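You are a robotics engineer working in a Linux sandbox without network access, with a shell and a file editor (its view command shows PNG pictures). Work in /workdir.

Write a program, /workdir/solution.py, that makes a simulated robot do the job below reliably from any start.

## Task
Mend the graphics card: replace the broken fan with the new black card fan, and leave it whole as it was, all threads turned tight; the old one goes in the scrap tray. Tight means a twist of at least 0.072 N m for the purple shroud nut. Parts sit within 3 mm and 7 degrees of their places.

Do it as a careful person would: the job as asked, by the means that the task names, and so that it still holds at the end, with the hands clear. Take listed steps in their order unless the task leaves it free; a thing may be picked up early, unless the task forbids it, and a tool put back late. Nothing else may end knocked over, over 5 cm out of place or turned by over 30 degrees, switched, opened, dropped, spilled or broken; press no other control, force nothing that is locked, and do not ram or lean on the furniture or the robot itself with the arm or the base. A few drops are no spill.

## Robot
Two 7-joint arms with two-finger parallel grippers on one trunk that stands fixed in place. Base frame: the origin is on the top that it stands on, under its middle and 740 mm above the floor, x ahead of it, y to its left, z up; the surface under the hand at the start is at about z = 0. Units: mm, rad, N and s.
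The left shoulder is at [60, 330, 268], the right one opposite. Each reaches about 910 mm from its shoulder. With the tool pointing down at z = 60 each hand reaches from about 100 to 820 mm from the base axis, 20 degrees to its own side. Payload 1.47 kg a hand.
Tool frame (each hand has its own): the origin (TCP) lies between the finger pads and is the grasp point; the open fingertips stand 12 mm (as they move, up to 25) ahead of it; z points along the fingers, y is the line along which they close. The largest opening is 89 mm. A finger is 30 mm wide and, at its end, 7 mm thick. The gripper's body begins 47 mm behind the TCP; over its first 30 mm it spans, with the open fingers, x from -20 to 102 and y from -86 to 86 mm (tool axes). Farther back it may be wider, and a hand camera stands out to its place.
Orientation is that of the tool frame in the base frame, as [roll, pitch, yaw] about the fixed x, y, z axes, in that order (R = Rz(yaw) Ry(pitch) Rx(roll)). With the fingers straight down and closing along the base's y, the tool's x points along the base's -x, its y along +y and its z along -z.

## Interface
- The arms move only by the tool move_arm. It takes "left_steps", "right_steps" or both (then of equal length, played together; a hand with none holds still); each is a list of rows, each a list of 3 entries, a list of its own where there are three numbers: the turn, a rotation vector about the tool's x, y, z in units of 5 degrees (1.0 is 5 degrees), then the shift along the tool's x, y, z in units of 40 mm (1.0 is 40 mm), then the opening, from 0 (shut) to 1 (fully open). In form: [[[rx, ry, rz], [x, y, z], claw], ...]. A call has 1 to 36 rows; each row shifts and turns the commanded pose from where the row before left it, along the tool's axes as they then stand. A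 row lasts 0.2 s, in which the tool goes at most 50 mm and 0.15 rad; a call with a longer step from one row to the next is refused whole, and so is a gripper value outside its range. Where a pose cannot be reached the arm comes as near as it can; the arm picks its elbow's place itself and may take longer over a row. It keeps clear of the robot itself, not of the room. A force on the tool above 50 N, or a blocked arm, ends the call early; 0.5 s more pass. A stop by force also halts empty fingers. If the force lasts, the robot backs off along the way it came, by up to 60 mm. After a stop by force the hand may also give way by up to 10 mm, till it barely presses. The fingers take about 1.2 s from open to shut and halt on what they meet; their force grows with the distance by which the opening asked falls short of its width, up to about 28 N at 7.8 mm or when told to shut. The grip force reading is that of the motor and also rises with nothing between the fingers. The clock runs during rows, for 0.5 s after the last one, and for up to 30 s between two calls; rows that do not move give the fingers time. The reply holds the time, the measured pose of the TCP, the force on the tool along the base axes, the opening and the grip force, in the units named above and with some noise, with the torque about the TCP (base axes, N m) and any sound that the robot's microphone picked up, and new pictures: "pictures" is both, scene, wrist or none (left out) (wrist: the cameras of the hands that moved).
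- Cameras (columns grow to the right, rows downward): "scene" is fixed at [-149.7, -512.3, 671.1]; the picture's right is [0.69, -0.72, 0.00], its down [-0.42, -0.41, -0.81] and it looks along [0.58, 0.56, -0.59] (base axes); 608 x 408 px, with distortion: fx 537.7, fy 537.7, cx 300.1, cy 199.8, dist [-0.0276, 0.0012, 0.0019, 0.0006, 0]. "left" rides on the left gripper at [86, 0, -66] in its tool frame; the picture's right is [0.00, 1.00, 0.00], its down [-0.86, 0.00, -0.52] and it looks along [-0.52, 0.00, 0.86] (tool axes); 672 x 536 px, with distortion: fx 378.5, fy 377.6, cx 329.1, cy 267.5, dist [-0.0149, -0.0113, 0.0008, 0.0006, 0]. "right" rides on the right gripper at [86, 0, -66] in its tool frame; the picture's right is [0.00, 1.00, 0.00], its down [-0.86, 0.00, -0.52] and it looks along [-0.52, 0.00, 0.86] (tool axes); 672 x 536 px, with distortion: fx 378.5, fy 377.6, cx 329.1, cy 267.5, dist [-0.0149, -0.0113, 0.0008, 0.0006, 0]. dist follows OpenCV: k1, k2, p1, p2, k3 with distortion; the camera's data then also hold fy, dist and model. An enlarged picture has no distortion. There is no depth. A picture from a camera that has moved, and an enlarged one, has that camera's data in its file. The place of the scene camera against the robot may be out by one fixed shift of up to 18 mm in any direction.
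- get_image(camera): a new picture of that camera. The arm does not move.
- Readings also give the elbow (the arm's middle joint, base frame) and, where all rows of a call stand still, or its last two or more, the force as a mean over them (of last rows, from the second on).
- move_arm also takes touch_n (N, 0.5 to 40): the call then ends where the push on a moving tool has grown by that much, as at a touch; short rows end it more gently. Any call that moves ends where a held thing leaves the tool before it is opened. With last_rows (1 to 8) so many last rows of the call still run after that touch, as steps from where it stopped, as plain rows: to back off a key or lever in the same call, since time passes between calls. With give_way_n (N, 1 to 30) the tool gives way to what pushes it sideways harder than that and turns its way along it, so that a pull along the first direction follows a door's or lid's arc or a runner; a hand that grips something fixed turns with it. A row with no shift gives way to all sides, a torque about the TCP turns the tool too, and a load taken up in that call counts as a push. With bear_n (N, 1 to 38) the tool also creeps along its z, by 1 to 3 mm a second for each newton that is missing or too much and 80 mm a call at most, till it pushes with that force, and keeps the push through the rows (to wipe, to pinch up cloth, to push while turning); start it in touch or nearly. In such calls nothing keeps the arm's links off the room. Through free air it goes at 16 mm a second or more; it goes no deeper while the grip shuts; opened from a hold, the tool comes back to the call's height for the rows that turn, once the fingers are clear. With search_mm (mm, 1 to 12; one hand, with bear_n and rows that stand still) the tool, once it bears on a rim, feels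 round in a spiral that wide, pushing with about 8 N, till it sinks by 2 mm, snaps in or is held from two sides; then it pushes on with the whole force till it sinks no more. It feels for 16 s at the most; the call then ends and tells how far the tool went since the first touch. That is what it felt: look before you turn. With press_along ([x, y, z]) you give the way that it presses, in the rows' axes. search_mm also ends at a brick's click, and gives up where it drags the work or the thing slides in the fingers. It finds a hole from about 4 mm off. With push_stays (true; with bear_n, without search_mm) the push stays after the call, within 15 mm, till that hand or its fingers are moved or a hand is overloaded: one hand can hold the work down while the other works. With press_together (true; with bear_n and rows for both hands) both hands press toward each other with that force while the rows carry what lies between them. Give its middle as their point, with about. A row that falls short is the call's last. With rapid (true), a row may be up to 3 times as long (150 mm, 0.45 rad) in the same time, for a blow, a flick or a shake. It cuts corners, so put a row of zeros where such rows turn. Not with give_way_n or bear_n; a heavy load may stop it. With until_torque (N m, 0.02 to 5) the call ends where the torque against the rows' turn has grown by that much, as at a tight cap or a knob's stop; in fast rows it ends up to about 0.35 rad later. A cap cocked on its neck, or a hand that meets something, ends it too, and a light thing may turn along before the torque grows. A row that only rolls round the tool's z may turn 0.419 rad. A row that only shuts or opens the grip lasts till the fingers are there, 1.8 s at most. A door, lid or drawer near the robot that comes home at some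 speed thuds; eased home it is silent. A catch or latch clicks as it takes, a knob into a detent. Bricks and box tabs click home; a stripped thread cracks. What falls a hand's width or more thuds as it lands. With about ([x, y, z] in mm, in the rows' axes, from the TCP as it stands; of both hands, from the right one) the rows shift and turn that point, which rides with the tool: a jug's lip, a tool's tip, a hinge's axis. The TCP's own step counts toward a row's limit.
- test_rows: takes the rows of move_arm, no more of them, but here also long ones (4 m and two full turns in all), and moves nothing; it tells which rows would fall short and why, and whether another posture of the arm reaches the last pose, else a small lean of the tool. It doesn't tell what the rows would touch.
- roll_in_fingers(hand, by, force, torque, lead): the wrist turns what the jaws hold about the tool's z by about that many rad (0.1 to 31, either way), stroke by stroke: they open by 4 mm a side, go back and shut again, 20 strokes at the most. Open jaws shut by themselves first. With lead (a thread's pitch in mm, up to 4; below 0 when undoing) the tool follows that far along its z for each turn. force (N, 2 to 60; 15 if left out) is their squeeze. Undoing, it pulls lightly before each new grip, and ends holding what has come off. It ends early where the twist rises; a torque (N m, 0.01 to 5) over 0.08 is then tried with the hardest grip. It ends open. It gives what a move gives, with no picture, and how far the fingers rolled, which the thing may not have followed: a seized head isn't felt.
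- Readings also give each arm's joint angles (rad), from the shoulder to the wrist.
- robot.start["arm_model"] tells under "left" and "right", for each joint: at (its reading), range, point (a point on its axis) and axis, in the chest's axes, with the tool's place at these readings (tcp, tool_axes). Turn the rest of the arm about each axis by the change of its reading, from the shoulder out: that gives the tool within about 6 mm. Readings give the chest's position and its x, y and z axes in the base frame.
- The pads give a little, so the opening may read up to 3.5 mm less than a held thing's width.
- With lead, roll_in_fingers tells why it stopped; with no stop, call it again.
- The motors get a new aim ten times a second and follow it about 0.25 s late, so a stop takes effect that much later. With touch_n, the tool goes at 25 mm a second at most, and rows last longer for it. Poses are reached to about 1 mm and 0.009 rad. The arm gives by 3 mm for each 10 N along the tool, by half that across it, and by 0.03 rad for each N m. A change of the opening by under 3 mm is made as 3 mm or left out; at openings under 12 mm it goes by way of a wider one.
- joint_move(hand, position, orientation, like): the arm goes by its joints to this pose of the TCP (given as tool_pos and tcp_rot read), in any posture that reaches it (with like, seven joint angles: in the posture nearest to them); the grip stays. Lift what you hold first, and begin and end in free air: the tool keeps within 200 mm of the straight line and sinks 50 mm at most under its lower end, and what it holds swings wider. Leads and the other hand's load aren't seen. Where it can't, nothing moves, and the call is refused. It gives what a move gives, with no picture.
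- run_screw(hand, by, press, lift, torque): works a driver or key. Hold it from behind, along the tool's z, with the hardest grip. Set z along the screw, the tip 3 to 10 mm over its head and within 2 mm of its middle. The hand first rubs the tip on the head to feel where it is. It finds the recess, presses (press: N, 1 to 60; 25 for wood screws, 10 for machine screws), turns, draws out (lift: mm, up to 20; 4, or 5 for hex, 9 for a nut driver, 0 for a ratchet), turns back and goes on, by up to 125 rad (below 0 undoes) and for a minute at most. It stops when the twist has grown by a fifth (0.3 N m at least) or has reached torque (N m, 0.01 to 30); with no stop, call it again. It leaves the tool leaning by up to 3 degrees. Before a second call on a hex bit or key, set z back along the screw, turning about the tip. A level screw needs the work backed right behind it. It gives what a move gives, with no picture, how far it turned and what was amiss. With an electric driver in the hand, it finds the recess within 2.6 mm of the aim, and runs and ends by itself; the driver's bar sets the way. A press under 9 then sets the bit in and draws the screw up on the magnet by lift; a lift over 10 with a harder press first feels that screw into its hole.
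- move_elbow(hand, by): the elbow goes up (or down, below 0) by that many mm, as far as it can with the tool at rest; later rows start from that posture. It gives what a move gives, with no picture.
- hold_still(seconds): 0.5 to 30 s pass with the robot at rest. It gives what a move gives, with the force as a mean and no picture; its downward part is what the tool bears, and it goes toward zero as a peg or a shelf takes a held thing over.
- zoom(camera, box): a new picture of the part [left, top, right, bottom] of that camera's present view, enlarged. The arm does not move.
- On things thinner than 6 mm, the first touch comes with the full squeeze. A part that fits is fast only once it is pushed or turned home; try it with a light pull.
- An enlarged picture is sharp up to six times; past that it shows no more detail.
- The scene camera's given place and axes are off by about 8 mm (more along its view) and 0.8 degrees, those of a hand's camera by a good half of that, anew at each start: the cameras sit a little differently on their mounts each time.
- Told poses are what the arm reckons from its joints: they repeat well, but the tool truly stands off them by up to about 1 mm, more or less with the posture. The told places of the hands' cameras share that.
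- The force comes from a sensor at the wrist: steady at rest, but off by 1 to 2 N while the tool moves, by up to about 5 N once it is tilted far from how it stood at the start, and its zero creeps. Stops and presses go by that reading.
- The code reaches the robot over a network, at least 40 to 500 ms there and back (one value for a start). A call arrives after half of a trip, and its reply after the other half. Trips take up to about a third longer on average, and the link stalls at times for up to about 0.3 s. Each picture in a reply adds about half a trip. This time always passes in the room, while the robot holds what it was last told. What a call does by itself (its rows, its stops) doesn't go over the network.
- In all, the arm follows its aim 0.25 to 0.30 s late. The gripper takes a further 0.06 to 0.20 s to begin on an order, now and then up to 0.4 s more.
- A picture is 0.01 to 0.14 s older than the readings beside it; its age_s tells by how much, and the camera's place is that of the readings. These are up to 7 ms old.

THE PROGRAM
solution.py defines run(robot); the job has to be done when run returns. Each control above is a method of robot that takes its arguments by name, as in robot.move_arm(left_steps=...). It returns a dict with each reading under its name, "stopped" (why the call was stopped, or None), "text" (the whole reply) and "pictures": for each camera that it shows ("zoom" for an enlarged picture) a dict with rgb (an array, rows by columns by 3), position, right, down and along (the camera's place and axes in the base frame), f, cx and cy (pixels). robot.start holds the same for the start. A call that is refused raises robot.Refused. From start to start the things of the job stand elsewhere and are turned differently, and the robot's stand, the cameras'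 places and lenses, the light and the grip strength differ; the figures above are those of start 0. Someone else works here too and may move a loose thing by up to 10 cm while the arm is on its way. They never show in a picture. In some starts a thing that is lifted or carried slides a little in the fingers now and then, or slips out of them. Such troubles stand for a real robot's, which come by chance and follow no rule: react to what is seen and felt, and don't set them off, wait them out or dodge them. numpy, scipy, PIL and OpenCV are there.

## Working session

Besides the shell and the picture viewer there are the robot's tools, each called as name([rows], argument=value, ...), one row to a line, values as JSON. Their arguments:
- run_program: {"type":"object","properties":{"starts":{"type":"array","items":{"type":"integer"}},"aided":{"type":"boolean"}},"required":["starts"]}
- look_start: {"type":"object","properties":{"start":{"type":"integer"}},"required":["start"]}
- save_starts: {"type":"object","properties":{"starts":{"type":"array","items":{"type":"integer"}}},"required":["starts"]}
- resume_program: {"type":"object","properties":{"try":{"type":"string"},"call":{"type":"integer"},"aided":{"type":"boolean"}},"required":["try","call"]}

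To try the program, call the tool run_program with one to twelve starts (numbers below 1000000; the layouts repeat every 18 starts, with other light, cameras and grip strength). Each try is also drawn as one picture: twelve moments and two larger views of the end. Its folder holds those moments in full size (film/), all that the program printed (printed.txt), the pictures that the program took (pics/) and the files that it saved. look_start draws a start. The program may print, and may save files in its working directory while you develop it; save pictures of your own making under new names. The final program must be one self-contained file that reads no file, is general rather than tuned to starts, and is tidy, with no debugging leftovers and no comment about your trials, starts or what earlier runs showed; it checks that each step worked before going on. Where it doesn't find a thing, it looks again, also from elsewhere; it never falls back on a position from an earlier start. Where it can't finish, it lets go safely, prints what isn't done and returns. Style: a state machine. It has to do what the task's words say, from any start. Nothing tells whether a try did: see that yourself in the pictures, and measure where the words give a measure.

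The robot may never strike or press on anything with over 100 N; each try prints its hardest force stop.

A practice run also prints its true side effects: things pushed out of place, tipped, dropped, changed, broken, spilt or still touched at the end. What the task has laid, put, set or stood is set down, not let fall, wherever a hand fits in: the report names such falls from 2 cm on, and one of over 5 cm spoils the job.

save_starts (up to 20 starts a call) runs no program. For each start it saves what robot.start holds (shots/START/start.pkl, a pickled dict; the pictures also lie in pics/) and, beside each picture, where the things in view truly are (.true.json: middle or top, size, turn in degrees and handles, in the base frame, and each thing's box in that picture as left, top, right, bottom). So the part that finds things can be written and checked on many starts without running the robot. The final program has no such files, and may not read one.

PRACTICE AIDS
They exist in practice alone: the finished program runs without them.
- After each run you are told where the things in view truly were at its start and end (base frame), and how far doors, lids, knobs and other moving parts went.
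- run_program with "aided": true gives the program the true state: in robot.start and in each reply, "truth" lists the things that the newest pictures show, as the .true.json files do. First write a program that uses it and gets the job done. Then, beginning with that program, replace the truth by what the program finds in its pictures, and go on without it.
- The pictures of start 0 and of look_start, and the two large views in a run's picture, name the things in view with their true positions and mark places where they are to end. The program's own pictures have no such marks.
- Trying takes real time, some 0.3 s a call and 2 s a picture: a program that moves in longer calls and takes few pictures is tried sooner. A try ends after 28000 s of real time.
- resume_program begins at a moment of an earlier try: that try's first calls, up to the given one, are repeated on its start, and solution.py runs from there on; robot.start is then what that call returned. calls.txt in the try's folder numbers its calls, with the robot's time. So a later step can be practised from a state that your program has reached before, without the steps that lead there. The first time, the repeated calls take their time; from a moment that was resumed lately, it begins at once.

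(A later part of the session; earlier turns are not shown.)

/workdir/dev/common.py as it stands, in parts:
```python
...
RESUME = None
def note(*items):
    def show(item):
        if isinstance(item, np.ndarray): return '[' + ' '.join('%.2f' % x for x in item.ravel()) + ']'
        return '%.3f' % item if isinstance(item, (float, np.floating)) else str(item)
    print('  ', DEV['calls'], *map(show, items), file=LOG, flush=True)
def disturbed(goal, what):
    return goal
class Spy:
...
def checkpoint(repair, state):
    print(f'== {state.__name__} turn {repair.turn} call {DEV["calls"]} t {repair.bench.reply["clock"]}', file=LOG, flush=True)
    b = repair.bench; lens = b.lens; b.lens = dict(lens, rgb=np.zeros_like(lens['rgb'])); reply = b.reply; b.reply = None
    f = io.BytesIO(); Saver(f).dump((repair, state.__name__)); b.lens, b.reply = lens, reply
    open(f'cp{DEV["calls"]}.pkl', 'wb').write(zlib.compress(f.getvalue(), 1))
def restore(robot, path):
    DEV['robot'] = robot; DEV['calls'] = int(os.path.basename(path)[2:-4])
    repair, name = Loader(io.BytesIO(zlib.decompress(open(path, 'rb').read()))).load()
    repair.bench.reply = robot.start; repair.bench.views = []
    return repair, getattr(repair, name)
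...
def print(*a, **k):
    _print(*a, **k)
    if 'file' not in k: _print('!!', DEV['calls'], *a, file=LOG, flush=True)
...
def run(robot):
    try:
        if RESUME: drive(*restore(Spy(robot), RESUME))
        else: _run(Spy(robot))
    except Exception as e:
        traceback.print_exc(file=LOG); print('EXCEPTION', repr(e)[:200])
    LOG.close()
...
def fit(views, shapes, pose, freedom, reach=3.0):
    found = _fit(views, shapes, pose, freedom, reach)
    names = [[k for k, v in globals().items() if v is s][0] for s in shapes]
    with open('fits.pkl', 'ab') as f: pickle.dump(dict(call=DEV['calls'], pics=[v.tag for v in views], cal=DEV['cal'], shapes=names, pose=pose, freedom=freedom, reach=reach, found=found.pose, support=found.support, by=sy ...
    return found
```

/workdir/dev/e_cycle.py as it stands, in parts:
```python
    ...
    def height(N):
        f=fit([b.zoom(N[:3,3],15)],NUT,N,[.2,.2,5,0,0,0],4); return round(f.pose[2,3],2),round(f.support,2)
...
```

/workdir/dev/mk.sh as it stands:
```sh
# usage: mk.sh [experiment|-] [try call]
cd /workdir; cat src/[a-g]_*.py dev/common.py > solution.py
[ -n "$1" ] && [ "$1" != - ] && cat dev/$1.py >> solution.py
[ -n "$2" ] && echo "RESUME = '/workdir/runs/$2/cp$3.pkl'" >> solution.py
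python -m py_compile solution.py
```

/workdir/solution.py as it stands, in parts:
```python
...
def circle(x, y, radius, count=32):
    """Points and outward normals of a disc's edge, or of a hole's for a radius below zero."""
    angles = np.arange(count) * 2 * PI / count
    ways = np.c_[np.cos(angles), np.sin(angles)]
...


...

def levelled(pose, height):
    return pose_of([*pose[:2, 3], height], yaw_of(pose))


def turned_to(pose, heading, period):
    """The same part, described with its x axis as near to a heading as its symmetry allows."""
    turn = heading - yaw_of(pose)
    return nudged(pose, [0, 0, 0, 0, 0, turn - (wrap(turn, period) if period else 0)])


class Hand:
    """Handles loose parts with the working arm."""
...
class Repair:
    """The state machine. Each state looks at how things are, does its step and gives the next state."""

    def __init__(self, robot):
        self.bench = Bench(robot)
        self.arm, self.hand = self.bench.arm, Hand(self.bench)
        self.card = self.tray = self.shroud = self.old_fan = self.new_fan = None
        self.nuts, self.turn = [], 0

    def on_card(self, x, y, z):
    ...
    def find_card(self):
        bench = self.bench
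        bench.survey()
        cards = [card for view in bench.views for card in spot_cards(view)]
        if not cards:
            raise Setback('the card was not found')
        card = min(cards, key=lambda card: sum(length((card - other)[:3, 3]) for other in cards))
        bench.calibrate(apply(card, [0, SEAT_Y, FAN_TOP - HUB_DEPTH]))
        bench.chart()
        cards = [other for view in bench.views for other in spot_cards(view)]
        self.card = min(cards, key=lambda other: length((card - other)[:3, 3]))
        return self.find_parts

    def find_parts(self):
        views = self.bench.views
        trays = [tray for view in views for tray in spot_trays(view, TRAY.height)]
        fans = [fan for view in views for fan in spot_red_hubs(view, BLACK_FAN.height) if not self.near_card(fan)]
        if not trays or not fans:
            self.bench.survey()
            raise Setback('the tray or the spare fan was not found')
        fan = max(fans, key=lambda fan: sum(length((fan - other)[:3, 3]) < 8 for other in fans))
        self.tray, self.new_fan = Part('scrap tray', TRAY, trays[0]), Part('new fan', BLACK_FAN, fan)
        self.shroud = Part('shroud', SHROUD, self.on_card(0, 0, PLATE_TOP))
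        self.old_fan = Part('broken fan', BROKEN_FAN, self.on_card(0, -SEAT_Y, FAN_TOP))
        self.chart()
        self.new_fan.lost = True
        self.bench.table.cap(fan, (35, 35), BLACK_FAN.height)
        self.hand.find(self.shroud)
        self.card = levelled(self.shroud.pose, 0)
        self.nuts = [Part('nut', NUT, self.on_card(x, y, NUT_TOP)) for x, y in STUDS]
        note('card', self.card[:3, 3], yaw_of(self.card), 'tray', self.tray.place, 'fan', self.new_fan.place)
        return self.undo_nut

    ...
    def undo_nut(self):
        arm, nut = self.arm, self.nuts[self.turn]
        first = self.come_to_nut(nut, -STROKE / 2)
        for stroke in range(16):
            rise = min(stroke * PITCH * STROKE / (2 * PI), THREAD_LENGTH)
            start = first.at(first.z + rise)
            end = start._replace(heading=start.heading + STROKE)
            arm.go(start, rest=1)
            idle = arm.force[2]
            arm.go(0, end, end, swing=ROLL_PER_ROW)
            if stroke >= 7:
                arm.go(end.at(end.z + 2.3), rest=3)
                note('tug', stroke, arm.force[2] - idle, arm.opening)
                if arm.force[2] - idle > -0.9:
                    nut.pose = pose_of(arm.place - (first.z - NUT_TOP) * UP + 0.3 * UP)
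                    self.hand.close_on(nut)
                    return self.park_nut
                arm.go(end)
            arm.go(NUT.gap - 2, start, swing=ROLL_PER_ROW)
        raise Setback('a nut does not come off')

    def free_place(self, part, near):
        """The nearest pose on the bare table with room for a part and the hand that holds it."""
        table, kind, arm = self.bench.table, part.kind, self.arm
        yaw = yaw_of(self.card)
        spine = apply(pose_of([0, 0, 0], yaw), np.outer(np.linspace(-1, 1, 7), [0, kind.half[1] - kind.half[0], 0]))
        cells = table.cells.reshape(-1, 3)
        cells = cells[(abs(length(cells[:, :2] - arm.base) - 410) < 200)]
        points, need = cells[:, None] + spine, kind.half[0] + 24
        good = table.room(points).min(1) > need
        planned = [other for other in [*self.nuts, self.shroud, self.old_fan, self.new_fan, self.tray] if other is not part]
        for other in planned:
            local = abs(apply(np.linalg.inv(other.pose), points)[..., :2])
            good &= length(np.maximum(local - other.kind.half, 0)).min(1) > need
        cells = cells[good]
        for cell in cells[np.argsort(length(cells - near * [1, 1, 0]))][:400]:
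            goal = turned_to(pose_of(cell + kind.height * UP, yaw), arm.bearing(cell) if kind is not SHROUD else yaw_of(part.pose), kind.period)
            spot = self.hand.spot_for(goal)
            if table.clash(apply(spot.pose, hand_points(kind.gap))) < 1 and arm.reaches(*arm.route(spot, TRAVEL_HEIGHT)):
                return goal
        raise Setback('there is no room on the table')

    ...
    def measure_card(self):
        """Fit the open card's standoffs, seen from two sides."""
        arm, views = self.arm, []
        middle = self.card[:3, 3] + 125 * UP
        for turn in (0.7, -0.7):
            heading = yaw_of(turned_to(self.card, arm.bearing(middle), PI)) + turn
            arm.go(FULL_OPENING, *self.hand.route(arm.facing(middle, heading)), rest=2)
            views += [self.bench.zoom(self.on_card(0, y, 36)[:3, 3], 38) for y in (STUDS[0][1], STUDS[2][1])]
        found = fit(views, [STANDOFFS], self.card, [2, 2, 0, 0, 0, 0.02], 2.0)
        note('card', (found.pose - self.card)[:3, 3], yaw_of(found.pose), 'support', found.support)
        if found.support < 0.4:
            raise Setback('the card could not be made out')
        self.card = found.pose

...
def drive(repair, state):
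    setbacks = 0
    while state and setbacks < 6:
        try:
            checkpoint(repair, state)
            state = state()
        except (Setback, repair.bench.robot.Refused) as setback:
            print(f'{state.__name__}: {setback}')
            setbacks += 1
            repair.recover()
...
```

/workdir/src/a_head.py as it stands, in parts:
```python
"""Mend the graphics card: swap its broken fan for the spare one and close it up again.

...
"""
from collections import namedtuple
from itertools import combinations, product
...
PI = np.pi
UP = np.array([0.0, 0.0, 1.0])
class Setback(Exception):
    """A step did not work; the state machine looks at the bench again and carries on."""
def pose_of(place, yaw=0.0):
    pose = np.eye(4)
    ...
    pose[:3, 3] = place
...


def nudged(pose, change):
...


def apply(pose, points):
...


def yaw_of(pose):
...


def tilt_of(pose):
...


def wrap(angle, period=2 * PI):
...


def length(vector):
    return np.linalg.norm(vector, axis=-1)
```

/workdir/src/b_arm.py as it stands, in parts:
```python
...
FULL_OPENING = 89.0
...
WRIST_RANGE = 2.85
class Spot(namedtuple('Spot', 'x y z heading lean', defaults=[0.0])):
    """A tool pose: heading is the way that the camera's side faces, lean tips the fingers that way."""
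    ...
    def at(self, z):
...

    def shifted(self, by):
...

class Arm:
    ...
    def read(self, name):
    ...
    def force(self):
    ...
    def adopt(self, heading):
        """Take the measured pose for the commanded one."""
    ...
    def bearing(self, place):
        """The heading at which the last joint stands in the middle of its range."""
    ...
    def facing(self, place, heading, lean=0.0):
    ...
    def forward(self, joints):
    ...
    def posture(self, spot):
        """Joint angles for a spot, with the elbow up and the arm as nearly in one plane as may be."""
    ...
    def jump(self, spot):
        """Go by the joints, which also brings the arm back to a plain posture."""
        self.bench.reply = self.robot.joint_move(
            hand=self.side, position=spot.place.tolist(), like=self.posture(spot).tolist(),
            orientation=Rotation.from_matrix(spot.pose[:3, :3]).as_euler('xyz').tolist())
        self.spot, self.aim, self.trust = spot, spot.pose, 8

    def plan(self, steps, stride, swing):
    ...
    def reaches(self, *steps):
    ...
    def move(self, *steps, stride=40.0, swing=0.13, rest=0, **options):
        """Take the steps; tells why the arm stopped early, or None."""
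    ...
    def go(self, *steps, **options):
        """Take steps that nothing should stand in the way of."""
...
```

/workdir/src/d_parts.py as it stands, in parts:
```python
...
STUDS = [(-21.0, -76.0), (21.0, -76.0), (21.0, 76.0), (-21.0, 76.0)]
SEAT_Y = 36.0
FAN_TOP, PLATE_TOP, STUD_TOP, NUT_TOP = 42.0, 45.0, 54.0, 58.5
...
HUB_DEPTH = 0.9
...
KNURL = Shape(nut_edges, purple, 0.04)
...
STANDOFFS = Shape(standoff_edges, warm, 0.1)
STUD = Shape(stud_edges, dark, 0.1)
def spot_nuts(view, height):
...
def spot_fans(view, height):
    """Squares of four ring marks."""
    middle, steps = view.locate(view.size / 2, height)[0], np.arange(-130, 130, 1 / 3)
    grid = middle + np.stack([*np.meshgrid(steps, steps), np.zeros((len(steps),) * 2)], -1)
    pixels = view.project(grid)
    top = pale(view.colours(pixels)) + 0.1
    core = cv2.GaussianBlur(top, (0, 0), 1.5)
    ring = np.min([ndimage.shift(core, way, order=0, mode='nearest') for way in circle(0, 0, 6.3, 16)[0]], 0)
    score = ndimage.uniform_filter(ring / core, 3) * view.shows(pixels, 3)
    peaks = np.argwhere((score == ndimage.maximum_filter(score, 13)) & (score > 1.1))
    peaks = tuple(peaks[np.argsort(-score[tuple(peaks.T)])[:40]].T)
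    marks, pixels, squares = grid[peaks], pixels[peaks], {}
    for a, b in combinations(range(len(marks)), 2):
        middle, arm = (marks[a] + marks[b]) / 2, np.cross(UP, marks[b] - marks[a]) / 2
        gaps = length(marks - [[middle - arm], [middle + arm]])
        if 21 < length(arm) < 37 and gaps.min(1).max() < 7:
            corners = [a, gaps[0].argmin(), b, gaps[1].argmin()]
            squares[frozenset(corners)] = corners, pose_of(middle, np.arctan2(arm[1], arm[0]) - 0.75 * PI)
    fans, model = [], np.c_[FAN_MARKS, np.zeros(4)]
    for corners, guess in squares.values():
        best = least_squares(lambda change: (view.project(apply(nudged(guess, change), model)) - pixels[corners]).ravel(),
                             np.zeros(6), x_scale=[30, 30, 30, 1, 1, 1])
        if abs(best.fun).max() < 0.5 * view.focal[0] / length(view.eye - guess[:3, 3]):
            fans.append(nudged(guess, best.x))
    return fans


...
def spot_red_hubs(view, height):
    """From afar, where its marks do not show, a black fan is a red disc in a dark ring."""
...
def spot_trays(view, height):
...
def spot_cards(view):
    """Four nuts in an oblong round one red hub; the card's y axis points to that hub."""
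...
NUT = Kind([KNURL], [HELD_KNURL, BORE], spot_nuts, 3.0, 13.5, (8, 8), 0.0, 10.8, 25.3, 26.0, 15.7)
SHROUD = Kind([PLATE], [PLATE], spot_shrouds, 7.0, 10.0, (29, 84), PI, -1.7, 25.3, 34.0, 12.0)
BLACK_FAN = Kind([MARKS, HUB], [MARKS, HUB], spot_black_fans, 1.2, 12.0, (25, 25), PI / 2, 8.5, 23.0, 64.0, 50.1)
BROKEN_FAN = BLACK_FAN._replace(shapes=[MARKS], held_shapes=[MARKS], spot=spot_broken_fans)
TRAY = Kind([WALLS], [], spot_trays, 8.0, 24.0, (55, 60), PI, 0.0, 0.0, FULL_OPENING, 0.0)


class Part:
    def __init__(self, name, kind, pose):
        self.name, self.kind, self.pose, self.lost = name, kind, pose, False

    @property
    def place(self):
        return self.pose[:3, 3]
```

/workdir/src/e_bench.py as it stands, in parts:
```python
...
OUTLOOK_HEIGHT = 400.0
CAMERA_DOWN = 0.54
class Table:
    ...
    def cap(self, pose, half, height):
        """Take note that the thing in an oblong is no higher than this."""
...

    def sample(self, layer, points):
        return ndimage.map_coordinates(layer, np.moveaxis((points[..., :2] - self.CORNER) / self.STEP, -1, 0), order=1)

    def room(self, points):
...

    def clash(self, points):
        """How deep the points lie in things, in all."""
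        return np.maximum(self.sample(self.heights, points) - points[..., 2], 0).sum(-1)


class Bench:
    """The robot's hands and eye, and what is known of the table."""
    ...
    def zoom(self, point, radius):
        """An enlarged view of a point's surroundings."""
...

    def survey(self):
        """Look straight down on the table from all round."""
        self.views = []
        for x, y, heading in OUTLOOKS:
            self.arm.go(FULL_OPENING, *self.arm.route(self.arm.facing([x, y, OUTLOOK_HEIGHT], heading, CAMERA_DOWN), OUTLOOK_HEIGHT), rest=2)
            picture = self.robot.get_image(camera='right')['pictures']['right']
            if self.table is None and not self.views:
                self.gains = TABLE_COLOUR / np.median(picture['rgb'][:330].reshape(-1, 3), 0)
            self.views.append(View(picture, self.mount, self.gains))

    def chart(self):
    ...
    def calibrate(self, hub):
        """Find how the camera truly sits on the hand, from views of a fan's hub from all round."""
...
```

View /workdir/tmp/a.png

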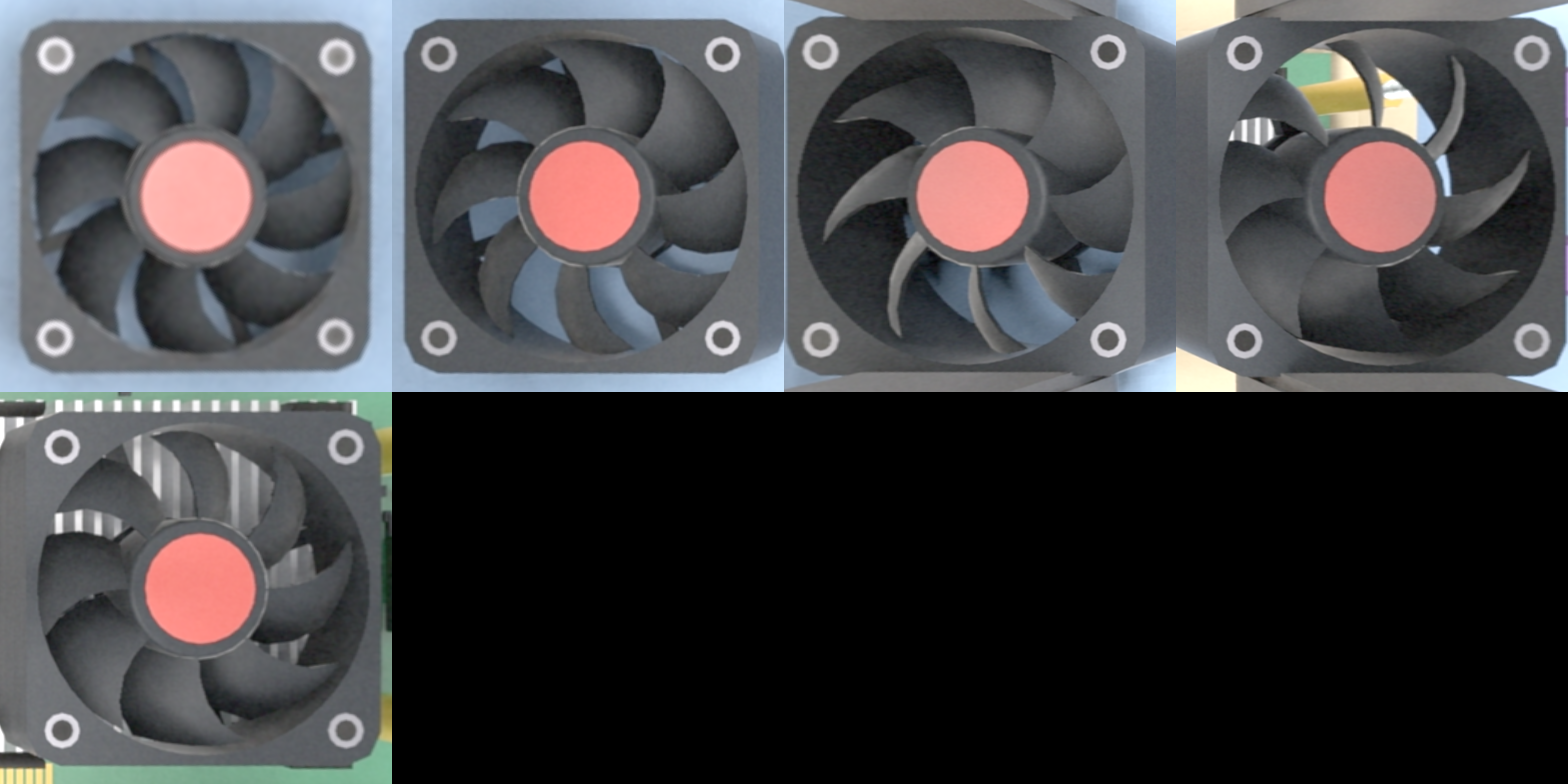

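View /workdir/tmp/b.png

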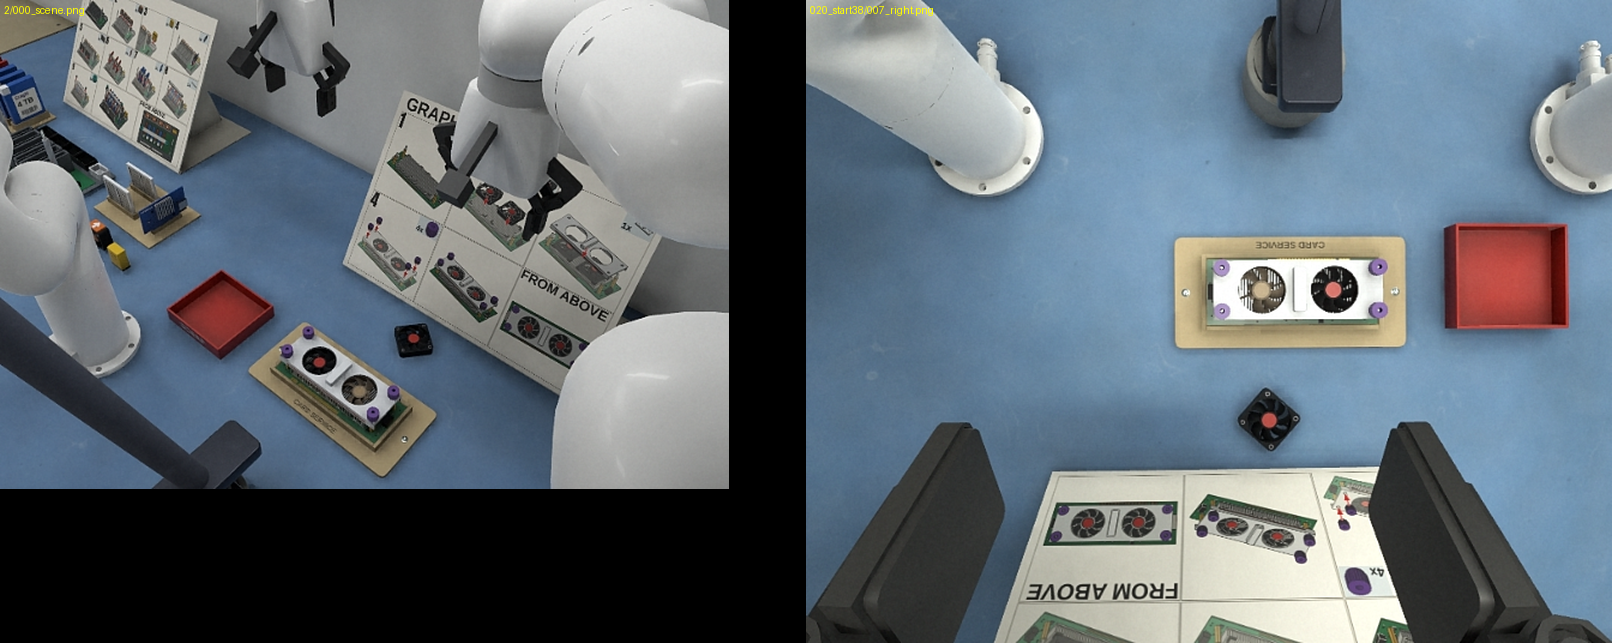

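```bash
cd /workdir && cp -r src tmp/src_v1 && python - <<'E'
def sub(f,a,b):
    s=open(f).read(); assert s.count(a)==1,(f,a,s.count(a)); open(f,'w').write(s.replace(a,b))
sub('src/a_head.py',"from collections import namedtuple","from collections import Counter, namedtuple")
b='src/b_arm.py'
sub(b,"""        self.spot, self.aim, self.trust = spot, spot.pose, 8
""","""        if self.bench.reply['stopped']:
            self.adopt(self.bearing(self.place))
            raise Setback(self.bench.reply['stopped'])
        self.spot, self.aim, self.trust = spot, spot.pose, 8

    def straighten(self):
        \"\"\"Bring the elbow up again if it has swung down to a side.\"\"\"
        sag = self.forward(self.posture(self.spot))[1][3, 2] - self.read('elbow')[2]
        if sag > 25:
            self.bench.reply = self.robot.move_elbow(hand=self.side, by=float(sag))
            note('elbow', sag, self.read('elbow'), self.place - self.spot.place)
            self.trust = 1
            self.go(self.spot, rest=1)
""")
d='src/d_parts.py'
sub(d,"""    ring = np.min([ndimage.shift(core, way, order=0, mode='nearest') for way in circle(0, 0, 6.3, 16)[0]], 0)
""","""    ring = np.min([ndimage.shift(core, way, order=0, mode='nearest') for way in circle(0, 0, 6.3, 16)[0]], 0)
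""")
sub(d,"""    @property
    def place(self):
        return self.pose[:3, 3]
""","""    @property
    def place(self):
        return self.pose[:3, 3]

    def miss(self, goal):
        \"\"\"How far the part's worst corner lies from where it would be at a pose.\"\"\"
        corners = [(x, y, 0) for x, y in product(*np.outer(self.kind.half, (1, -1)))]
        return length(apply(turned_to(self.pose, yaw_of(goal), self.kind.period), corners) - apply(goal, corners)).max()
""")
e='src/e_bench.py'
sub(e,"""            self.arm.go(FULL_OPENING, *self.arm.route(self.arm.facing([x, y, OUTLOOK_HEIGHT], heading, CAMERA_DOWN), OUTLOOK_HEIGHT), rest=2)
""","""            self.go_aloft(self.arm.facing([x, y, OUTLOOK_HEIGHT], heading, CAMERA_DOWN))
""")
sub(e,"""    def survey(self):""","""    def go_aloft(self, spot):
        \"\"\"Go to a spot high above all things, with the fingers out of the camera's way.\"\"\"
        arm = self.arm
        if arm.spot.z < OUTLOOK_HEIGHT - 1:
            arm.go(arm.spot.at(OUTLOOK_HEIGHT))
        arm.jump(spot)
        arm.go(FULL_OPENING, rest=2)

    def survey(self):""")
a='src/a_head.py'
sub(a,"""def length(vector):""",'''def levelled(pose, height):
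    return pose_of([*pose[:2, 3], height], yaw_of(pose))


def turned_to(pose, heading, period):
    """The same part, described with its x axis as near to a heading as its symmetry allows."""
    turn = heading - yaw_of(pose)
    return nudged(pose, [0, 0, 0, 0, 0, turn - (wrap(turn, period) if period else 0)])


def length(vector):''')
E
cat > src/f_hand.py <<'E'
# ---------------------------------------------------------------- finding, taking and putting parts

TRAVEL_HEIGHT = 105.0
LOOK_HEIGHT = 95.0
CARRY_CLEARANCE = 66.0
LEANS = [0.0, -0.2, 0.2, -0.35, 0.35, -0.5, 0.5]
FLAT = np.array([20, 20, 0, 0, 0, 0.3])
FREE = np.array([5, 5, 5, 0.1, 0.1, 0.1])
IN_HAND = np.array([2, 0.5, 1.5, 0.01, 0.1, 0.02])
GOOD_SUPPORT = 0.55


def hand_points(gap):
    """Points of the fingertips, the linkages and the camera, with some air round them, in the tool frame."""
    tips = product((-14, 0, 14), (-gap / 2 - 9, gap / 2 + 9), [22])
    links = product((-25, 25), (-gap / 2 - 50, gap / 2 + 50), [-50])
    return np.array([*tips, *links, *product((80, 112), (-22, 22), [-48])], float)


class Hand:
    """Handles loose parts with the working arm."""

    def __init__(self, bench):
        self.bench, self.arm = bench, bench.arm
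        self.parts = []
        self.held = self.grip = self.spot = None

    def others(self, part):
        return [other for other in self.parts if other is not part and other is not self.held and not other.lost]

    def clash(self, points, part=None):
        """How deep points lie in what stands on the table, in all, leaving out one part."""
        heights = self.bench.table.height(points)
        for other in self.others(part):
            heights = np.where(other.distance(points) < 4, np.maximum(heights, other.place[2]), heights)
        return np.maximum(heights - points[..., 2], 0).sum()

    def grasp(self, kind, pose, heading, lean):
        """The spot at which the fingers take a part."""
        spot = self.arm.facing(pose[:3, 3] + (15 * abs(np.sin(lean)) - kind.depth) * UP, heading, lean)
        return spot.shifted(-kind.reach * spot.pose[:3, 2])

    def hover(self, kind, spot):
        """The spot over a grasp from which the camera sees the whole part."""
        return spot.at(spot.z + kind.depth - kind.reach + LOOK_HEIGHT)

    def route(self, spot, level=TRAVEL_HEIGHT):
        """The lowest way to a spot on which the hand is clear of all that stands on the table."""
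        arm, points = self.arm, hand_points(self.arm.gap)
        for level in np.arange(level, OUTLOOK_HEIGHT, 40):
            ends = [end.at(max(level, arm.spot.z, spot.z)) for end in (arm.spot, spot)]
            if not self.clash(np.array([apply(Spot(*step).pose, points) for step in np.linspace(*ends, 20)])):
                break
        return arm.route(spot, level)

    def travel(self, spot, gap):
        self.arm.go(gap, *self.route(spot), rest=2)
        self.arm.straighten()

    def stance(self, part):
        """The most upright grasp that is within reach and keeps the hand clear of other things."""
        arm, kind, options = self.arm, part.kind, []
        middle, yaw = arm.bearing(part.place), yaw_of(part.pose)
        for heading, lean in product(np.arange(yaw, yaw + 6.2, kind.period or PI / 6), LEANS):
            spot = self.grasp(kind, part.pose, heading, lean)
            if abs(spot.heading - middle) < WRIST_RANGE:
                clash = self.clash(apply(spot.pose, hand_points(kind.gap)), part)
                options.append((clash + 100 * abs(lean) + abs(spot.heading - middle), spot))
        return next((spot for _, spot in sorted(options) if arm.reaches(*self.route(self.hover(kind, spot)), spot)), None)

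    def sightings(self, part, view, near):
        """Poses of parts of this kind that a view shows and that are not known to be others, the nearest first."""
        kind = part.kind
        guesses = sorted(kind.spot(view, near[2]), key=lambda guess: length(guess[:3, 3] - near))
        for guess in guesses[:4] + [pose_of(near) @ pose_of(-part.place) @ part.pose]:
            pose, support = fit([view], kind.shapes, guess, FREE if kind.period else FLAT, kind.slack)
            note('sight', part.name, pose[:3, 3], 'off', (pose - part.pose)[:3, 3], 'tilt', tilt_of(pose), 'support', support)
            known = any(other.kind is kind and length(other.place - pose[:3, 3]) < 12 for other in self.others(part))
            if support > GOOD_SUPPORT and -4 < pose[2, 3] - kind.height < 65 and not known:
                yield turned_to(pose, yaw_of(part.pose), kind.period)

    def examine(self, part):
        """Go over where a part was last seen; tells whether it is there."""
        kind = part.kind
        for _ in range(3):
            self.spot = self.stance(part)
            if self.spot is None:
                return False
            self.travel(self.hover(kind, self.spot), kind.gap)
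            pose = next(self.sightings(part, self.bench.zoom(part.place, max(kind.half) * 1.3 + 15), part.place), None)
            if pose is None:
                return False
            moved, part.pose = max(length(pose[:3, 3] - part.place), part.miss(pose) / 2 * bool(kind.period)), pose
            if moved < 8:
                return True
        return False

    def search(self, part):
        """Look round where a part was last, from several sides, till two views agree on where it is."""
        arm, bench, kind = self.arm, self.bench, part.kind
        middle, seen = part.place * [1, 1, 0], []
        tiles = middle + sorted(product((-110, 0, 110), (-110, 0, 110), [kind.height]), key=length)
        for turn in (0.0, 1.2, -1.2, 2.4, -2.4):
            spot = arm.facing(middle + OUTLOOK_HEIGHT * UP, arm.bearing(middle) + turn, 0.1)
            try:
                bench.go_aloft(arm.facing(apply(spot.pose, [150, 0, 0]) * [1, 1, 0] + OUTLOOK_HEIGHT * UP, spot.heading, spot.lean))
            except bench.robot.Refused:
                continue
            earlier = list(seen)
            for near in earlier + list(tiles):
                for pose in self.sightings(part, bench.zoom(near, 60 + 1.2 * max(kind.half)), near):
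                    if bench.table.height(pose[:3, 3]) < 45:
                        if any(length(pose[:3, 3] - place) < 15 for place in earlier):
                            part.pose = pose
                            return True
                        seen.append(pose[:3, 3])
        return False

    def find(self, part):
        """End over a part with its pose known."""
        if part.lost or not self.examine(part):
            part.lost = True
            if not (self.search(part) and self.examine(part)):
                raise Setback(f'the {part.name} was not found')
        part.lost = False

    def reach_down(self, spot, part):
        if self.arm.move(spot, stride=5, touch_n=4, rest=1):
            raise Setback(f'the fingers met something by the {part.name}')

    def take(self, part):
        """Take the part that has just been found."""
        pose = turned_to(part.pose, self.spot.heading, part.kind.period)
        self.reach_down(self.grasp(part.kind, pose, yaw_of(pose), self.spot.lean), part)
        self.arm.go(0, rest=1)
        self.hold(part)

    def hold(self, part):
        """Take note of the part between the shut fingers, which centre it and square it up."""
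        arm = self.arm
        if abs(arm.opening - part.kind.width) > 2:
            raise Setback(f'the fingers missed the {part.name}')
        grip = np.linalg.inv(arm.pose) @ turned_to(part.pose, arm.spot.heading, part.kind.period)
        self.held, self.grip = part, pose_of(grip[:3, 3] * [1, 0, 1])
        self.grip[:3, :3] = Rotation.from_euler('xy', [PI, np.arctan2(-grip[2, 0], grip[0, 0])]).as_matrix()
        note('grip', grip[:3, 3], 'opening', arm.opening)

    def check_hold(self):
        part = self.held
        part.pose = self.arm.pose @ self.grip
        if abs(self.arm.opening - part.kind.width) > 2.5 or 'left the tool' in (self.bench.reply['stopped'] or ''):
            self.held, part.lost = None, True
            raise Setback(f'the {part.name} slipped out of the fingers')

    def check_grip(self):
        """Look how the held part sits in the fingers."""
        part = self.held
        pose, support = fit([self.bench.zoom(part.place, 1.2 * max(part.kind.half) + 6)], part.kind.held_shapes, part.pose, IN_HAND)
        change = np.linalg.inv(part.pose) @ pose
        note('slid', part.name, change[:3, 3], Rotation.from_matrix(change[:3, :3]).as_rotvec(), 'support', support)
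        if support < GOOD_SUPPORT:
            raise Setback(f'the {part.name} has shifted in the fingers')
        part.pose, self.grip = pose, np.linalg.inv(self.arm.pose) @ pose

    def spot_for(self, goal):
        """The spot that brings the held part to a pose."""
        tool = goal @ np.linalg.inv(self.grip)
        return self.arm.facing(tool[:3, 3], yaw_of(tool), np.arcsin(tool[2, 0]))

    def carry(self, goal):
        """Bring the held part over a pose."""
        arm, spot = self.arm, self.spot_for(goal)
        level = spot.z - goal[2, 3] + self.held.kind.height + CARRY_CLEARANCE
        try:
            arm.go(arm.spot.at(max(level, arm.spot.z)), stride=10)
            arm.go(*self.route(spot.at(level), level), stride=25, rest=2)
        finally:
            self.check_hold()

    def lower(self, goal, slow=6.0):
        """Lower the held part to a pose, slowly at the end; tells how far above it the part came to rest."""
        arm, spot = self.arm, self.spot_for(goal)
        arm.move(spot.at(arm.spot.z))
        self.check_hold()
        stopped = arm.move(spot.at(spot.z + slow), stride=5, touch_n=4)
        self.check_hold()
        if not stopped:
            arm.move(spot.at(spot.z - 6), stride=1.5, touch_n=2.5, rest=2)
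            self.check_hold()
        note('lowered', self.held.place - goal[:3, 3], arm.force)
        return self.held.place[2] - goal[2, 3]

    def set_down(self, goal):
        self.carry(goal)
        if self.lower(goal) > 8:
            raise Setback(f'something is in the way of the {self.held.name}')
        self.release()

    def insert(self, goal, slow, tolerance):
        """Lower the held part into its seat, feel round for it if the part rests on the rim, and let go."""
        arm = self.arm
        if self.lower(goal, slow) > tolerance:
            spot = arm.spot
            arm.move(spot, bear_n=6, search_mm=3)
            self.check_hold()
            note('felt', self.held.place - goal[:3, 3], arm.force, self.bench.reply['stopped'])
            if self.held.place[2] - goal[2, 3] > tolerance:
                raise Setback(f'the {self.held.name} does not go into its place')
            arm.go(spot.at(arm.spot.z))
            self.check_hold()
        self.release()

    def release(self):
        gap, self.held = self.held.kind.gap, None
        self.arm.go(gap, rest=1)
        self.rise()

    def rise(self):
        self.arm.go(self.arm.spot.at(max(TRAVEL_HEIGHT, self.arm.spot.z)), stride=20)


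E
cat > src/g_job.py <<'E'
# ---------------------------------------------------------------- the job

STROKE = 4.59
ROLL_PER_ROW = 0.418
PITCH = 0.7
THREAD_LENGTH = 4.1
STROKES_PER_THREAD = int(np.ceil(THREAD_LENGTH / PITCH * 2 * PI / STROKE))
TWIST_WANTED = 0.115
BOARD_HALF = (55, 120)
HEAT_SINK_TOP = 30.0
TRAY_FLOOR = 4.0
MOST_VISITS = 7
STEPS = ['take the nuts off', 'take the shroud off', 'put the broken fan in the scrap tray',
         'seat the new fan', 'put the shroud back', 'turn the nuts tight']


class Repair:
    """The state machine. Each state looks at how things are, does its step and gives the next state."""

    def __init__(self, robot):
        self.bench = Bench(robot)
        self.arm, self.hand = self.bench.arm, Hand(self.bench)
        self.card = self.tray = self.shroud = self.old_fan = self.new_fan = None
        self.nuts, self.turn, self.steps_done = [], 0, 0

    def run(self, state):
        visits = Counter()
        while state and visits[state, self.turn] < MOST_VISITS:
            visits[state, self.turn] += 1
            try:
                checkpoint(self, state)
                state = state()
            except (Setback, self.bench.robot.Refused) as setback:
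                print(f'{state.__name__}: {setback}')
                self.recover()
        self.arm.move(self.arm.spot.at(max(self.arm.spot.z, 250)))
        print('Not done: ' + ', '.join(STEPS[self.steps_done:]) if state else 'The card is mended.')

    def recover(self):
        """Put down what the hand holds and get clear."""
        arm, hand = self.arm, self.hand
        for _ in range(3):
            try:
                if hand.held:
                    self.park()
            except (Setback, self.bench.robot.Refused) as setback:
                print(f'recover: {setback}')
                self.bench.table.block(arm.place, 30)
        if hand.held:
            arm.move(arm.spot.at(0), stride=3, touch_n=3)
            hand.held = None
        arm.move(max(arm.gap, arm.opening + 8, NUT.gap))
        arm.move(arm.spot.at(max(TRAVEL_HEIGHT, arm.spot.z)), stride=20)

    def step_done(self, state):
        self.steps_done, self.turn = self.steps_done + 1, 0
        return state

    def on_card(self, x, y, z):
        return self.card @ pose_of([x, y, z])

    def near_card(self, pose):
        return (abs(apply(np.linalg.inv(self.card), pose[:3, 3])[:2]) < BOARD_HALF).all()

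    def free_place(self, part, near):
        """The nearest pose on the bare table with room for a part and the hand that holds it."""
        arm, hand, table, kind = self.arm, self.hand, self.bench.table, part.kind
        yaw = yaw_of(self.card)
        spine = apply(pose_of([0, 0, 0], yaw), np.outer(np.linspace(-1, 1, 7), [0, kind.half[1] - kind.half[0], 0]))
        cells = table.cells.reshape(-1, 3)
        cells = cells[abs(length(cells[:, :2] - arm.base) - 410) < 200]
        points = cells[:, None] + spine
        rooms = np.min([table.room(points), *(other.distance(points) for other in hand.others(part))], 0)
        cells = cells[rooms.min(1) > kind.half[0] + 24]
        for cell in cells[np.argsort(length(cells - near * [1, 1, 0]))][:400]:
            goal = turned_to(pose_of(cell + kind.height * UP, yaw), yaw_of(part.pose) if kind is SHROUD else arm.bearing(cell), kind.period)
            spot = hand.spot_for(goal)
            if hand.clash(apply(spot.pose, hand_points(kind.gap))) < 1 and arm.reaches(*arm.route(spot, TRAVEL_HEIGHT)):
                return goal
        raise Setback('there is no room on the table')

    def park(self, near=None):
        part = self.hand.held
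        goal = self.free_place(part, part.place if near is None else near)
        note('park', part.name, goal[:3, 3])
        self.hand.set_down(goal)

    def lies_parked(self, part):
        return abs(part.place[2] - part.kind.height) < 2.5 and tilt_of(part.pose) < 0.08

    def measure_card(self):
        """Fit the open card's standoffs, seen from two sides."""
        arm, views = self.arm, []
        middle = self.card[:3, 3] + 125 * UP
        for turn in (0.7, -0.7):
            heading = yaw_of(turned_to(self.card, arm.bearing(middle), PI)) + turn
            self.hand.travel(arm.facing(middle, heading), FULL_OPENING)
            views += [self.bench.zoom(self.on_card(0, y, 36)[:3, 3], 38) for y in (STUDS[0][1], STUDS[2][1])]
        found = fit(views, [STANDOFFS], self.card, [3, 3, 0, 0, 0, 0.03])
        note('card', (found.pose - self.card)[:3, 3], yaw_of(found.pose), 'support', found.support)
        if found.support < 0.4:
            raise Setback('the card could not be made out')
        self.card = found.pose

    def sits_on_stud(self, nut, turn):
        """Look from two sides whether a nut is on its stud. The hand ends over it, turned to begin a stroke."""
        stud, views = self.on_card(*STUDS[self.turn], NUT_TOP + THREAD_LENGTH / 2), []
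        for side in (-turn, turn):
            spot = self.hand.grasp(NUT, stud, self.arm.bearing(stud[:3, 3]) + side, 0.0)
            self.hand.travel(spot.at(spot.z + 45), NUT.gap)
            views.append(self.bench.zoom(stud[:3, 3] - 5 * UP, 20))
        found = max((fit(views, [KNURL], guess, [3, 3, 3, 0, 0, 0]) for guess in [stud, *spot_nuts(views[1], stud[2, 3])]),
                    key=lambda found: found.support)
        note('on stud', (found.pose - stud)[:3, 3] + THREAD_LENGTH / 2 * UP, 'support', found.support)
        if found.support < GOOD_SUPPORT or length((found.pose - stud)[:3, 3]) > 7:
            return False
        nut.pose, nut.lost = found.pose, False
        return True

    def come_to_nut(self, nut):
        """Put the open fingers round the nut that has just been seen on its stud."""
        spot = self.hand.grasp(NUT, levelled(nut.pose, NUT_TOP), self.arm.spot.heading, 0.0)
        self.hand.reach_down(spot, nut)
        return spot

    def holds_twist(self, end, unloaded):
        """Turn on in small steps; tells whether the nut stands the twist that makes it tight."""
        arm, before = self.arm, 0.0
        for _ in range(12):
            arm.go(end._replace(heading=arm.spot.heading - 0.04), rest=2)
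            twist = arm.read('moment')[2] - unloaded
            note('twist', twist, arm.opening)
            if min(before, twist) > TWIST_WANTED:
                return True
            before = twist
        return False

    # ------------------------------------------------------------ the states

    def clear_view(self):
        idle = self.bench.idle
        idle.go(idle.spot.at(OUTLOOK_HEIGHT))
        idle.jump(idle.facing([280, 520, OUTLOOK_HEIGHT], 0.7))
        return self.find_card

    def find_card(self):
        bench = self.bench
        bench.survey()
        cards = [card for view in bench.views for card in spot_cards(view)]
        if not cards:
            raise Setback('the card was not found')
        card = min(cards, key=lambda card: sum(length((card - other)[:3, 3]) for other in cards))
        bench.calibrate(apply(card, [0, SEAT_Y, FAN_TOP - HUB_DEPTH]))
        bench.chart()
        cards = [other for view in bench.views for other in spot_cards(view)]
        self.card = min(cards + [card], key=lambda other: sum(length((other - each)[:3, 3]) for each in cards))
        return self.find_parts

    def find_parts(self):
        bench = self.bench
        trays = [tray for view in bench.views for tray in spot_trays(view, TRAY.height)]
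        fans = [fan for view in bench.views for fan in spot_red_hubs(view, BLACK_FAN.height) if not self.near_card(fan)]
        if not trays or not fans:
            bench.survey()
            raise Setback('the tray or the spare fan was not found')
        fan = max(fans, key=lambda fan: sum(length((fan - other)[:3, 3]) < 8 for other in fans))
        self.tray, self.new_fan = Part('scrap tray', TRAY, trays[0]), Part('new fan', BLACK_FAN, fan)
        self.shroud = Part('shroud', SHROUD, self.on_card(0, 0, PLATE_TOP))
        self.old_fan = Part('broken fan', BROKEN_FAN, self.on_card(0, -SEAT_Y, FAN_TOP))
        self.nuts = [Part('nut', NUT, self.on_card(x, y, NUT_TOP)) for x, y in STUDS]
        self.hand.parts = [self.tray, self.new_fan, self.shroud, self.old_fan, *self.nuts,
                           Part('good fan', BLACK_FAN, self.on_card(0, SEAT_Y, FAN_TOP)),
                           *(Part('stud', STANDOFF, self.on_card(x, y, STUD_TOP)) for x, y in STUDS)]
        bench.chart()
        bench.table.cap(self.card, BOARD_HALF, HEAT_SINK_TOP)
        bench.table.cap(self.tray.pose, TRAY.half, TRAY.height)
        bench.table.cap(fan, (25, 25), 0)
        note('card', self.card[:3, 3], yaw_of(self.card), 'tray', self.tray.place, 'fan', self.new_fan.place)
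        return self.undo_nut

    def undo_nut(self):
        arm, nut = self.arm, self.nuts[self.turn]
        if not self.sits_on_stud(nut, -STROKE / 2):
            return self.check_nut_parked
        first = self.come_to_nut(nut)
        for stroke in range(STROKES_PER_THREAD + 4):
            start = first.at(first.z + min(stroke * PITCH * STROKE / (2 * PI), THREAD_LENGTH))
            end = start._replace(heading=start.heading + STROKE)
            arm.go(start, rest=2)
            unloaded = arm.force[2]
            arm.go(0, end, end, swing=ROLL_PER_ROW)
            if stroke >= STROKES_PER_THREAD - 1:
                arm.go(end.at(end.z + 2.3), rest=3)
                note('tug', stroke, arm.force[2] - unloaded, arm.opening)
                if arm.force[2] - unloaded > -0.9:
                    nut.pose = pose_of(arm.place - (first.z - NUT_TOP) * UP)
                    self.hand.hold(nut)
                    self.park(self.on_card(STUDS[self.turn][0], 1.8 * STUDS[self.turn][1], 0)[:3, 3])
                    return self.check_nut_parked
                arm.go(end)
            arm.go(NUT.gap - 2, start, swing=ROLL_PER_ROW)
        raise Setback('a nut does not come off')

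    def check_nut_parked(self):
        nut = self.nuts[self.turn]
        nut.pose = levelled(nut.pose, NUT.height)
        self.hand.find(nut)
        self.turn += 1
        return self.undo_nut if self.turn < len(STUDS) else self.step_done(self.lift_shroud)

    def lift_shroud(self):
        self.hand.find(self.shroud)
        if self.lies_parked(self.shroud):
            return self.step_done(self.scrap_fan)
        self.hand.take(self.shroud)
        self.park()
        return self.lift_shroud

    def scrap_fan(self):
        hand, fan = self.hand, self.old_fan
        hand.find(self.tray)
        hand.find(fan)
        inside = apply(np.linalg.inv(self.tray.pose), fan.place)
        if (abs(inside[:2]) < 35).all() and inside[2] < -5:
            return self.step_done(self.seat_fan)
        hand.take(fan)
        hand.set_down(turned_to(levelled(self.tray.pose, TRAY_FLOOR + fan.kind.height), self.arm.bearing(self.tray.place), PI / 2))
        return self.scrap_fan

    def seat_fan(self):
        hand, fan = self.hand, self.new_fan
        self.measure_card()
        hand.find(fan)
        seat = self.on_card(0, -SEAT_Y, FAN_TOP)
        note('miss', fan.miss(seat))
        if fan.miss(seat) < 1.6:
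            return self.step_done(self.fit_shroud)
        hand.take(fan)
        if self.arm.spot.lean:
            self.park()
            return self.seat_fan
        goal = turned_to(nudged(seat, [0, 0, 0, 0, 0, PI / 2]), self.arm.bearing(seat[:3, 3]), PI)
        hand.carry(goal)
        hand.check_grip()
        hand.insert(disturbed(goal, 'fan'), 6, 1.2)
        return self.seat_fan

    def fit_shroud(self):
        hand, shroud = self.hand, self.shroud
        hand.find(shroud)
        goal = self.on_card(0, 0, PLATE_TOP)
        note('miss', shroud.miss(goal))
        if shroud.miss(goal) < 3.5:
            return self.step_done(self.start_nut)
        hand.take(shroud)
        goal = turned_to(goal, yaw_of(shroud.pose), PI)
        hand.carry(goal)
        hand.check_grip()
        hand.insert(disturbed(goal, 'shroud'), 15, 2.0)
        return self.fit_shroud

    def start_nut(self):
        arm, hand, nut = self.arm, self.hand, self.nuts[self.turn]
        nut.pose = levelled(nut.pose, NUT.height)
        hand.find(nut)
        hand.take(nut)
        stud = self.on_card(*STUDS[self.turn], STUD_TOP)
        heading = arm.bearing(stud[:3, 3])
        hand.carry(pose_of([*stud[:2, 3], NUT_TOP + THREAD_LENGTH], heading))
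        hand.check_grip()
        found = fit([self.bench.zoom(stud[:3, 3] - 4 * UP, 12)], [STUD], stud, [2, 2, 0, 0, 0, 0], 2.0)
        note('stud', (found.pose - stud)[:3, 3], found.support)
        stud = found.pose if found.support > 0.35 else stud
        hand.insert(disturbed(pose_of([*stud[:2, 3], NUT_TOP + THREAD_LENGTH], heading), 'nut'), 9, 2.0)
        return self.tighten_nut

    def tighten_nut(self):
        arm, nut = self.arm, self.nuts[self.turn]
        if not self.sits_on_stud(nut, STROKE / 2):
            return self.start_nut
        home = self.come_to_nut(nut)
        start, end = home.at(home.z + 1), home._replace(heading=home.heading - STROKE)
        for stroke in range(STROKES_PER_THREAD + 4):
            arm.go(start, swing=ROLL_PER_ROW, rest=2)
            unloaded = arm.read('moment')[2]
            arm.go(0, rest=1)
            stopped = arm.move(end, swing=0.2, until_torque=0.05)
            note('stroke', stroke, arm.spot.heading - start.heading, arm.read('moment'), arm.force, arm.opening, bool(stopped))
            tight = stopped and self.holds_twist(end, unloaded)
            arm.go(NUT.gap - 2, end._replace(heading=arm.spot.heading))
            if tight:
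                self.hand.rise()
                return self.check_nut_home
        raise Setback('a nut does not get tight')

    def check_nut_home(self):
        nut = self.nuts[self.turn]
        if not self.sits_on_stud(nut, STROKE / 2) or nut.place[2] > NUT_TOP + 2:
            return self.tighten_nut
        self.turn += 1
        return self.start_nut if self.turn < len(STUDS) else self.step_done(None)


def run(robot):
    repair = Repair(robot)
    repair.run(repair.clear_view)
E
python - <<'E'
def sub(f,a,b):
    s=open(f).read(); assert s.count(a)==1,(f,a,s.count(a)); open(f,'w').write(s.replace(a,b))
d='src/d_parts.py'
sub(d,"""    def miss(self, goal):""","""    def distance(self, points):
        \"\"\"How far points lie beside the part, seen from above.\"\"\"
        local = apply(np.linalg.inv(levelled(self.pose, 0)), points)[..., :2]
        return length(np.maximum(abs(local) - self.kind.half, 0))

    def miss(self, goal):""")
sub(d,"""0.0, 0.0, FULL_OPENING, 0.0)
""","""0.0, 0.0, FULL_OPENING, 0.0)
STANDOFF = TRAY._replace(half=(4, 4))
""")
e='src/e_bench.py'
sub(e,'''    def sample(self, layer, points):
        return ndimage.map_coordinates(layer, np.moveaxis((points[..., :2] - self.CORNER) / self.STEP, -1, 0), order=1)
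''','''    def block(self, place, radius):
        """Take note that there is no room round a place."""
        self.rooms = np.minimum(self.rooms, np.maximum(length(self.cells[..., :2] - place[:2]) - radius, 0))

    def sample(self, layer, points):
        cells = ((points[..., :2] - self.CORNER) / self.STEP).reshape(-1, 2)
        return ndimage.map_coordinates(layer, cells.T, order=1).reshape(points.shape[:-1])
''')
sub(e,'''    def clash(self, points):
        """How deep the points lie in things, in all."""
        return np.maximum(self.sample(self.heights, points) - points[..., 2], 0).sum(-1)
''','''    def height(self, points):
        return self.sample(self.heights, points)
''')
c='dev/common.py'
sub(c,"if RESUME: drive(*restore(Spy(robot), RESUME))","if RESUME:\n            repair, state = restore(Spy(robot), RESUME); repair.run(state)")
E
tail -c 300 src/d_parts.py | cat -A | tail -4; sh dev/mk.sh && python -m pyflakes solution.py 2>&1 | head
```

```text
 goal):$
        """How far the part's worst corner lies from where it would be at a pose."""$
        corners = [(x, y, 0) for x, y in product(*np.outer(self.kind.half, (1, -1)))]$
        return length(apply(turned_to(self.pose, yaw_of(goal), self.kind.period), corners) - apply(goal, corners)).max()$
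python3.13: No module named pyflakes
```

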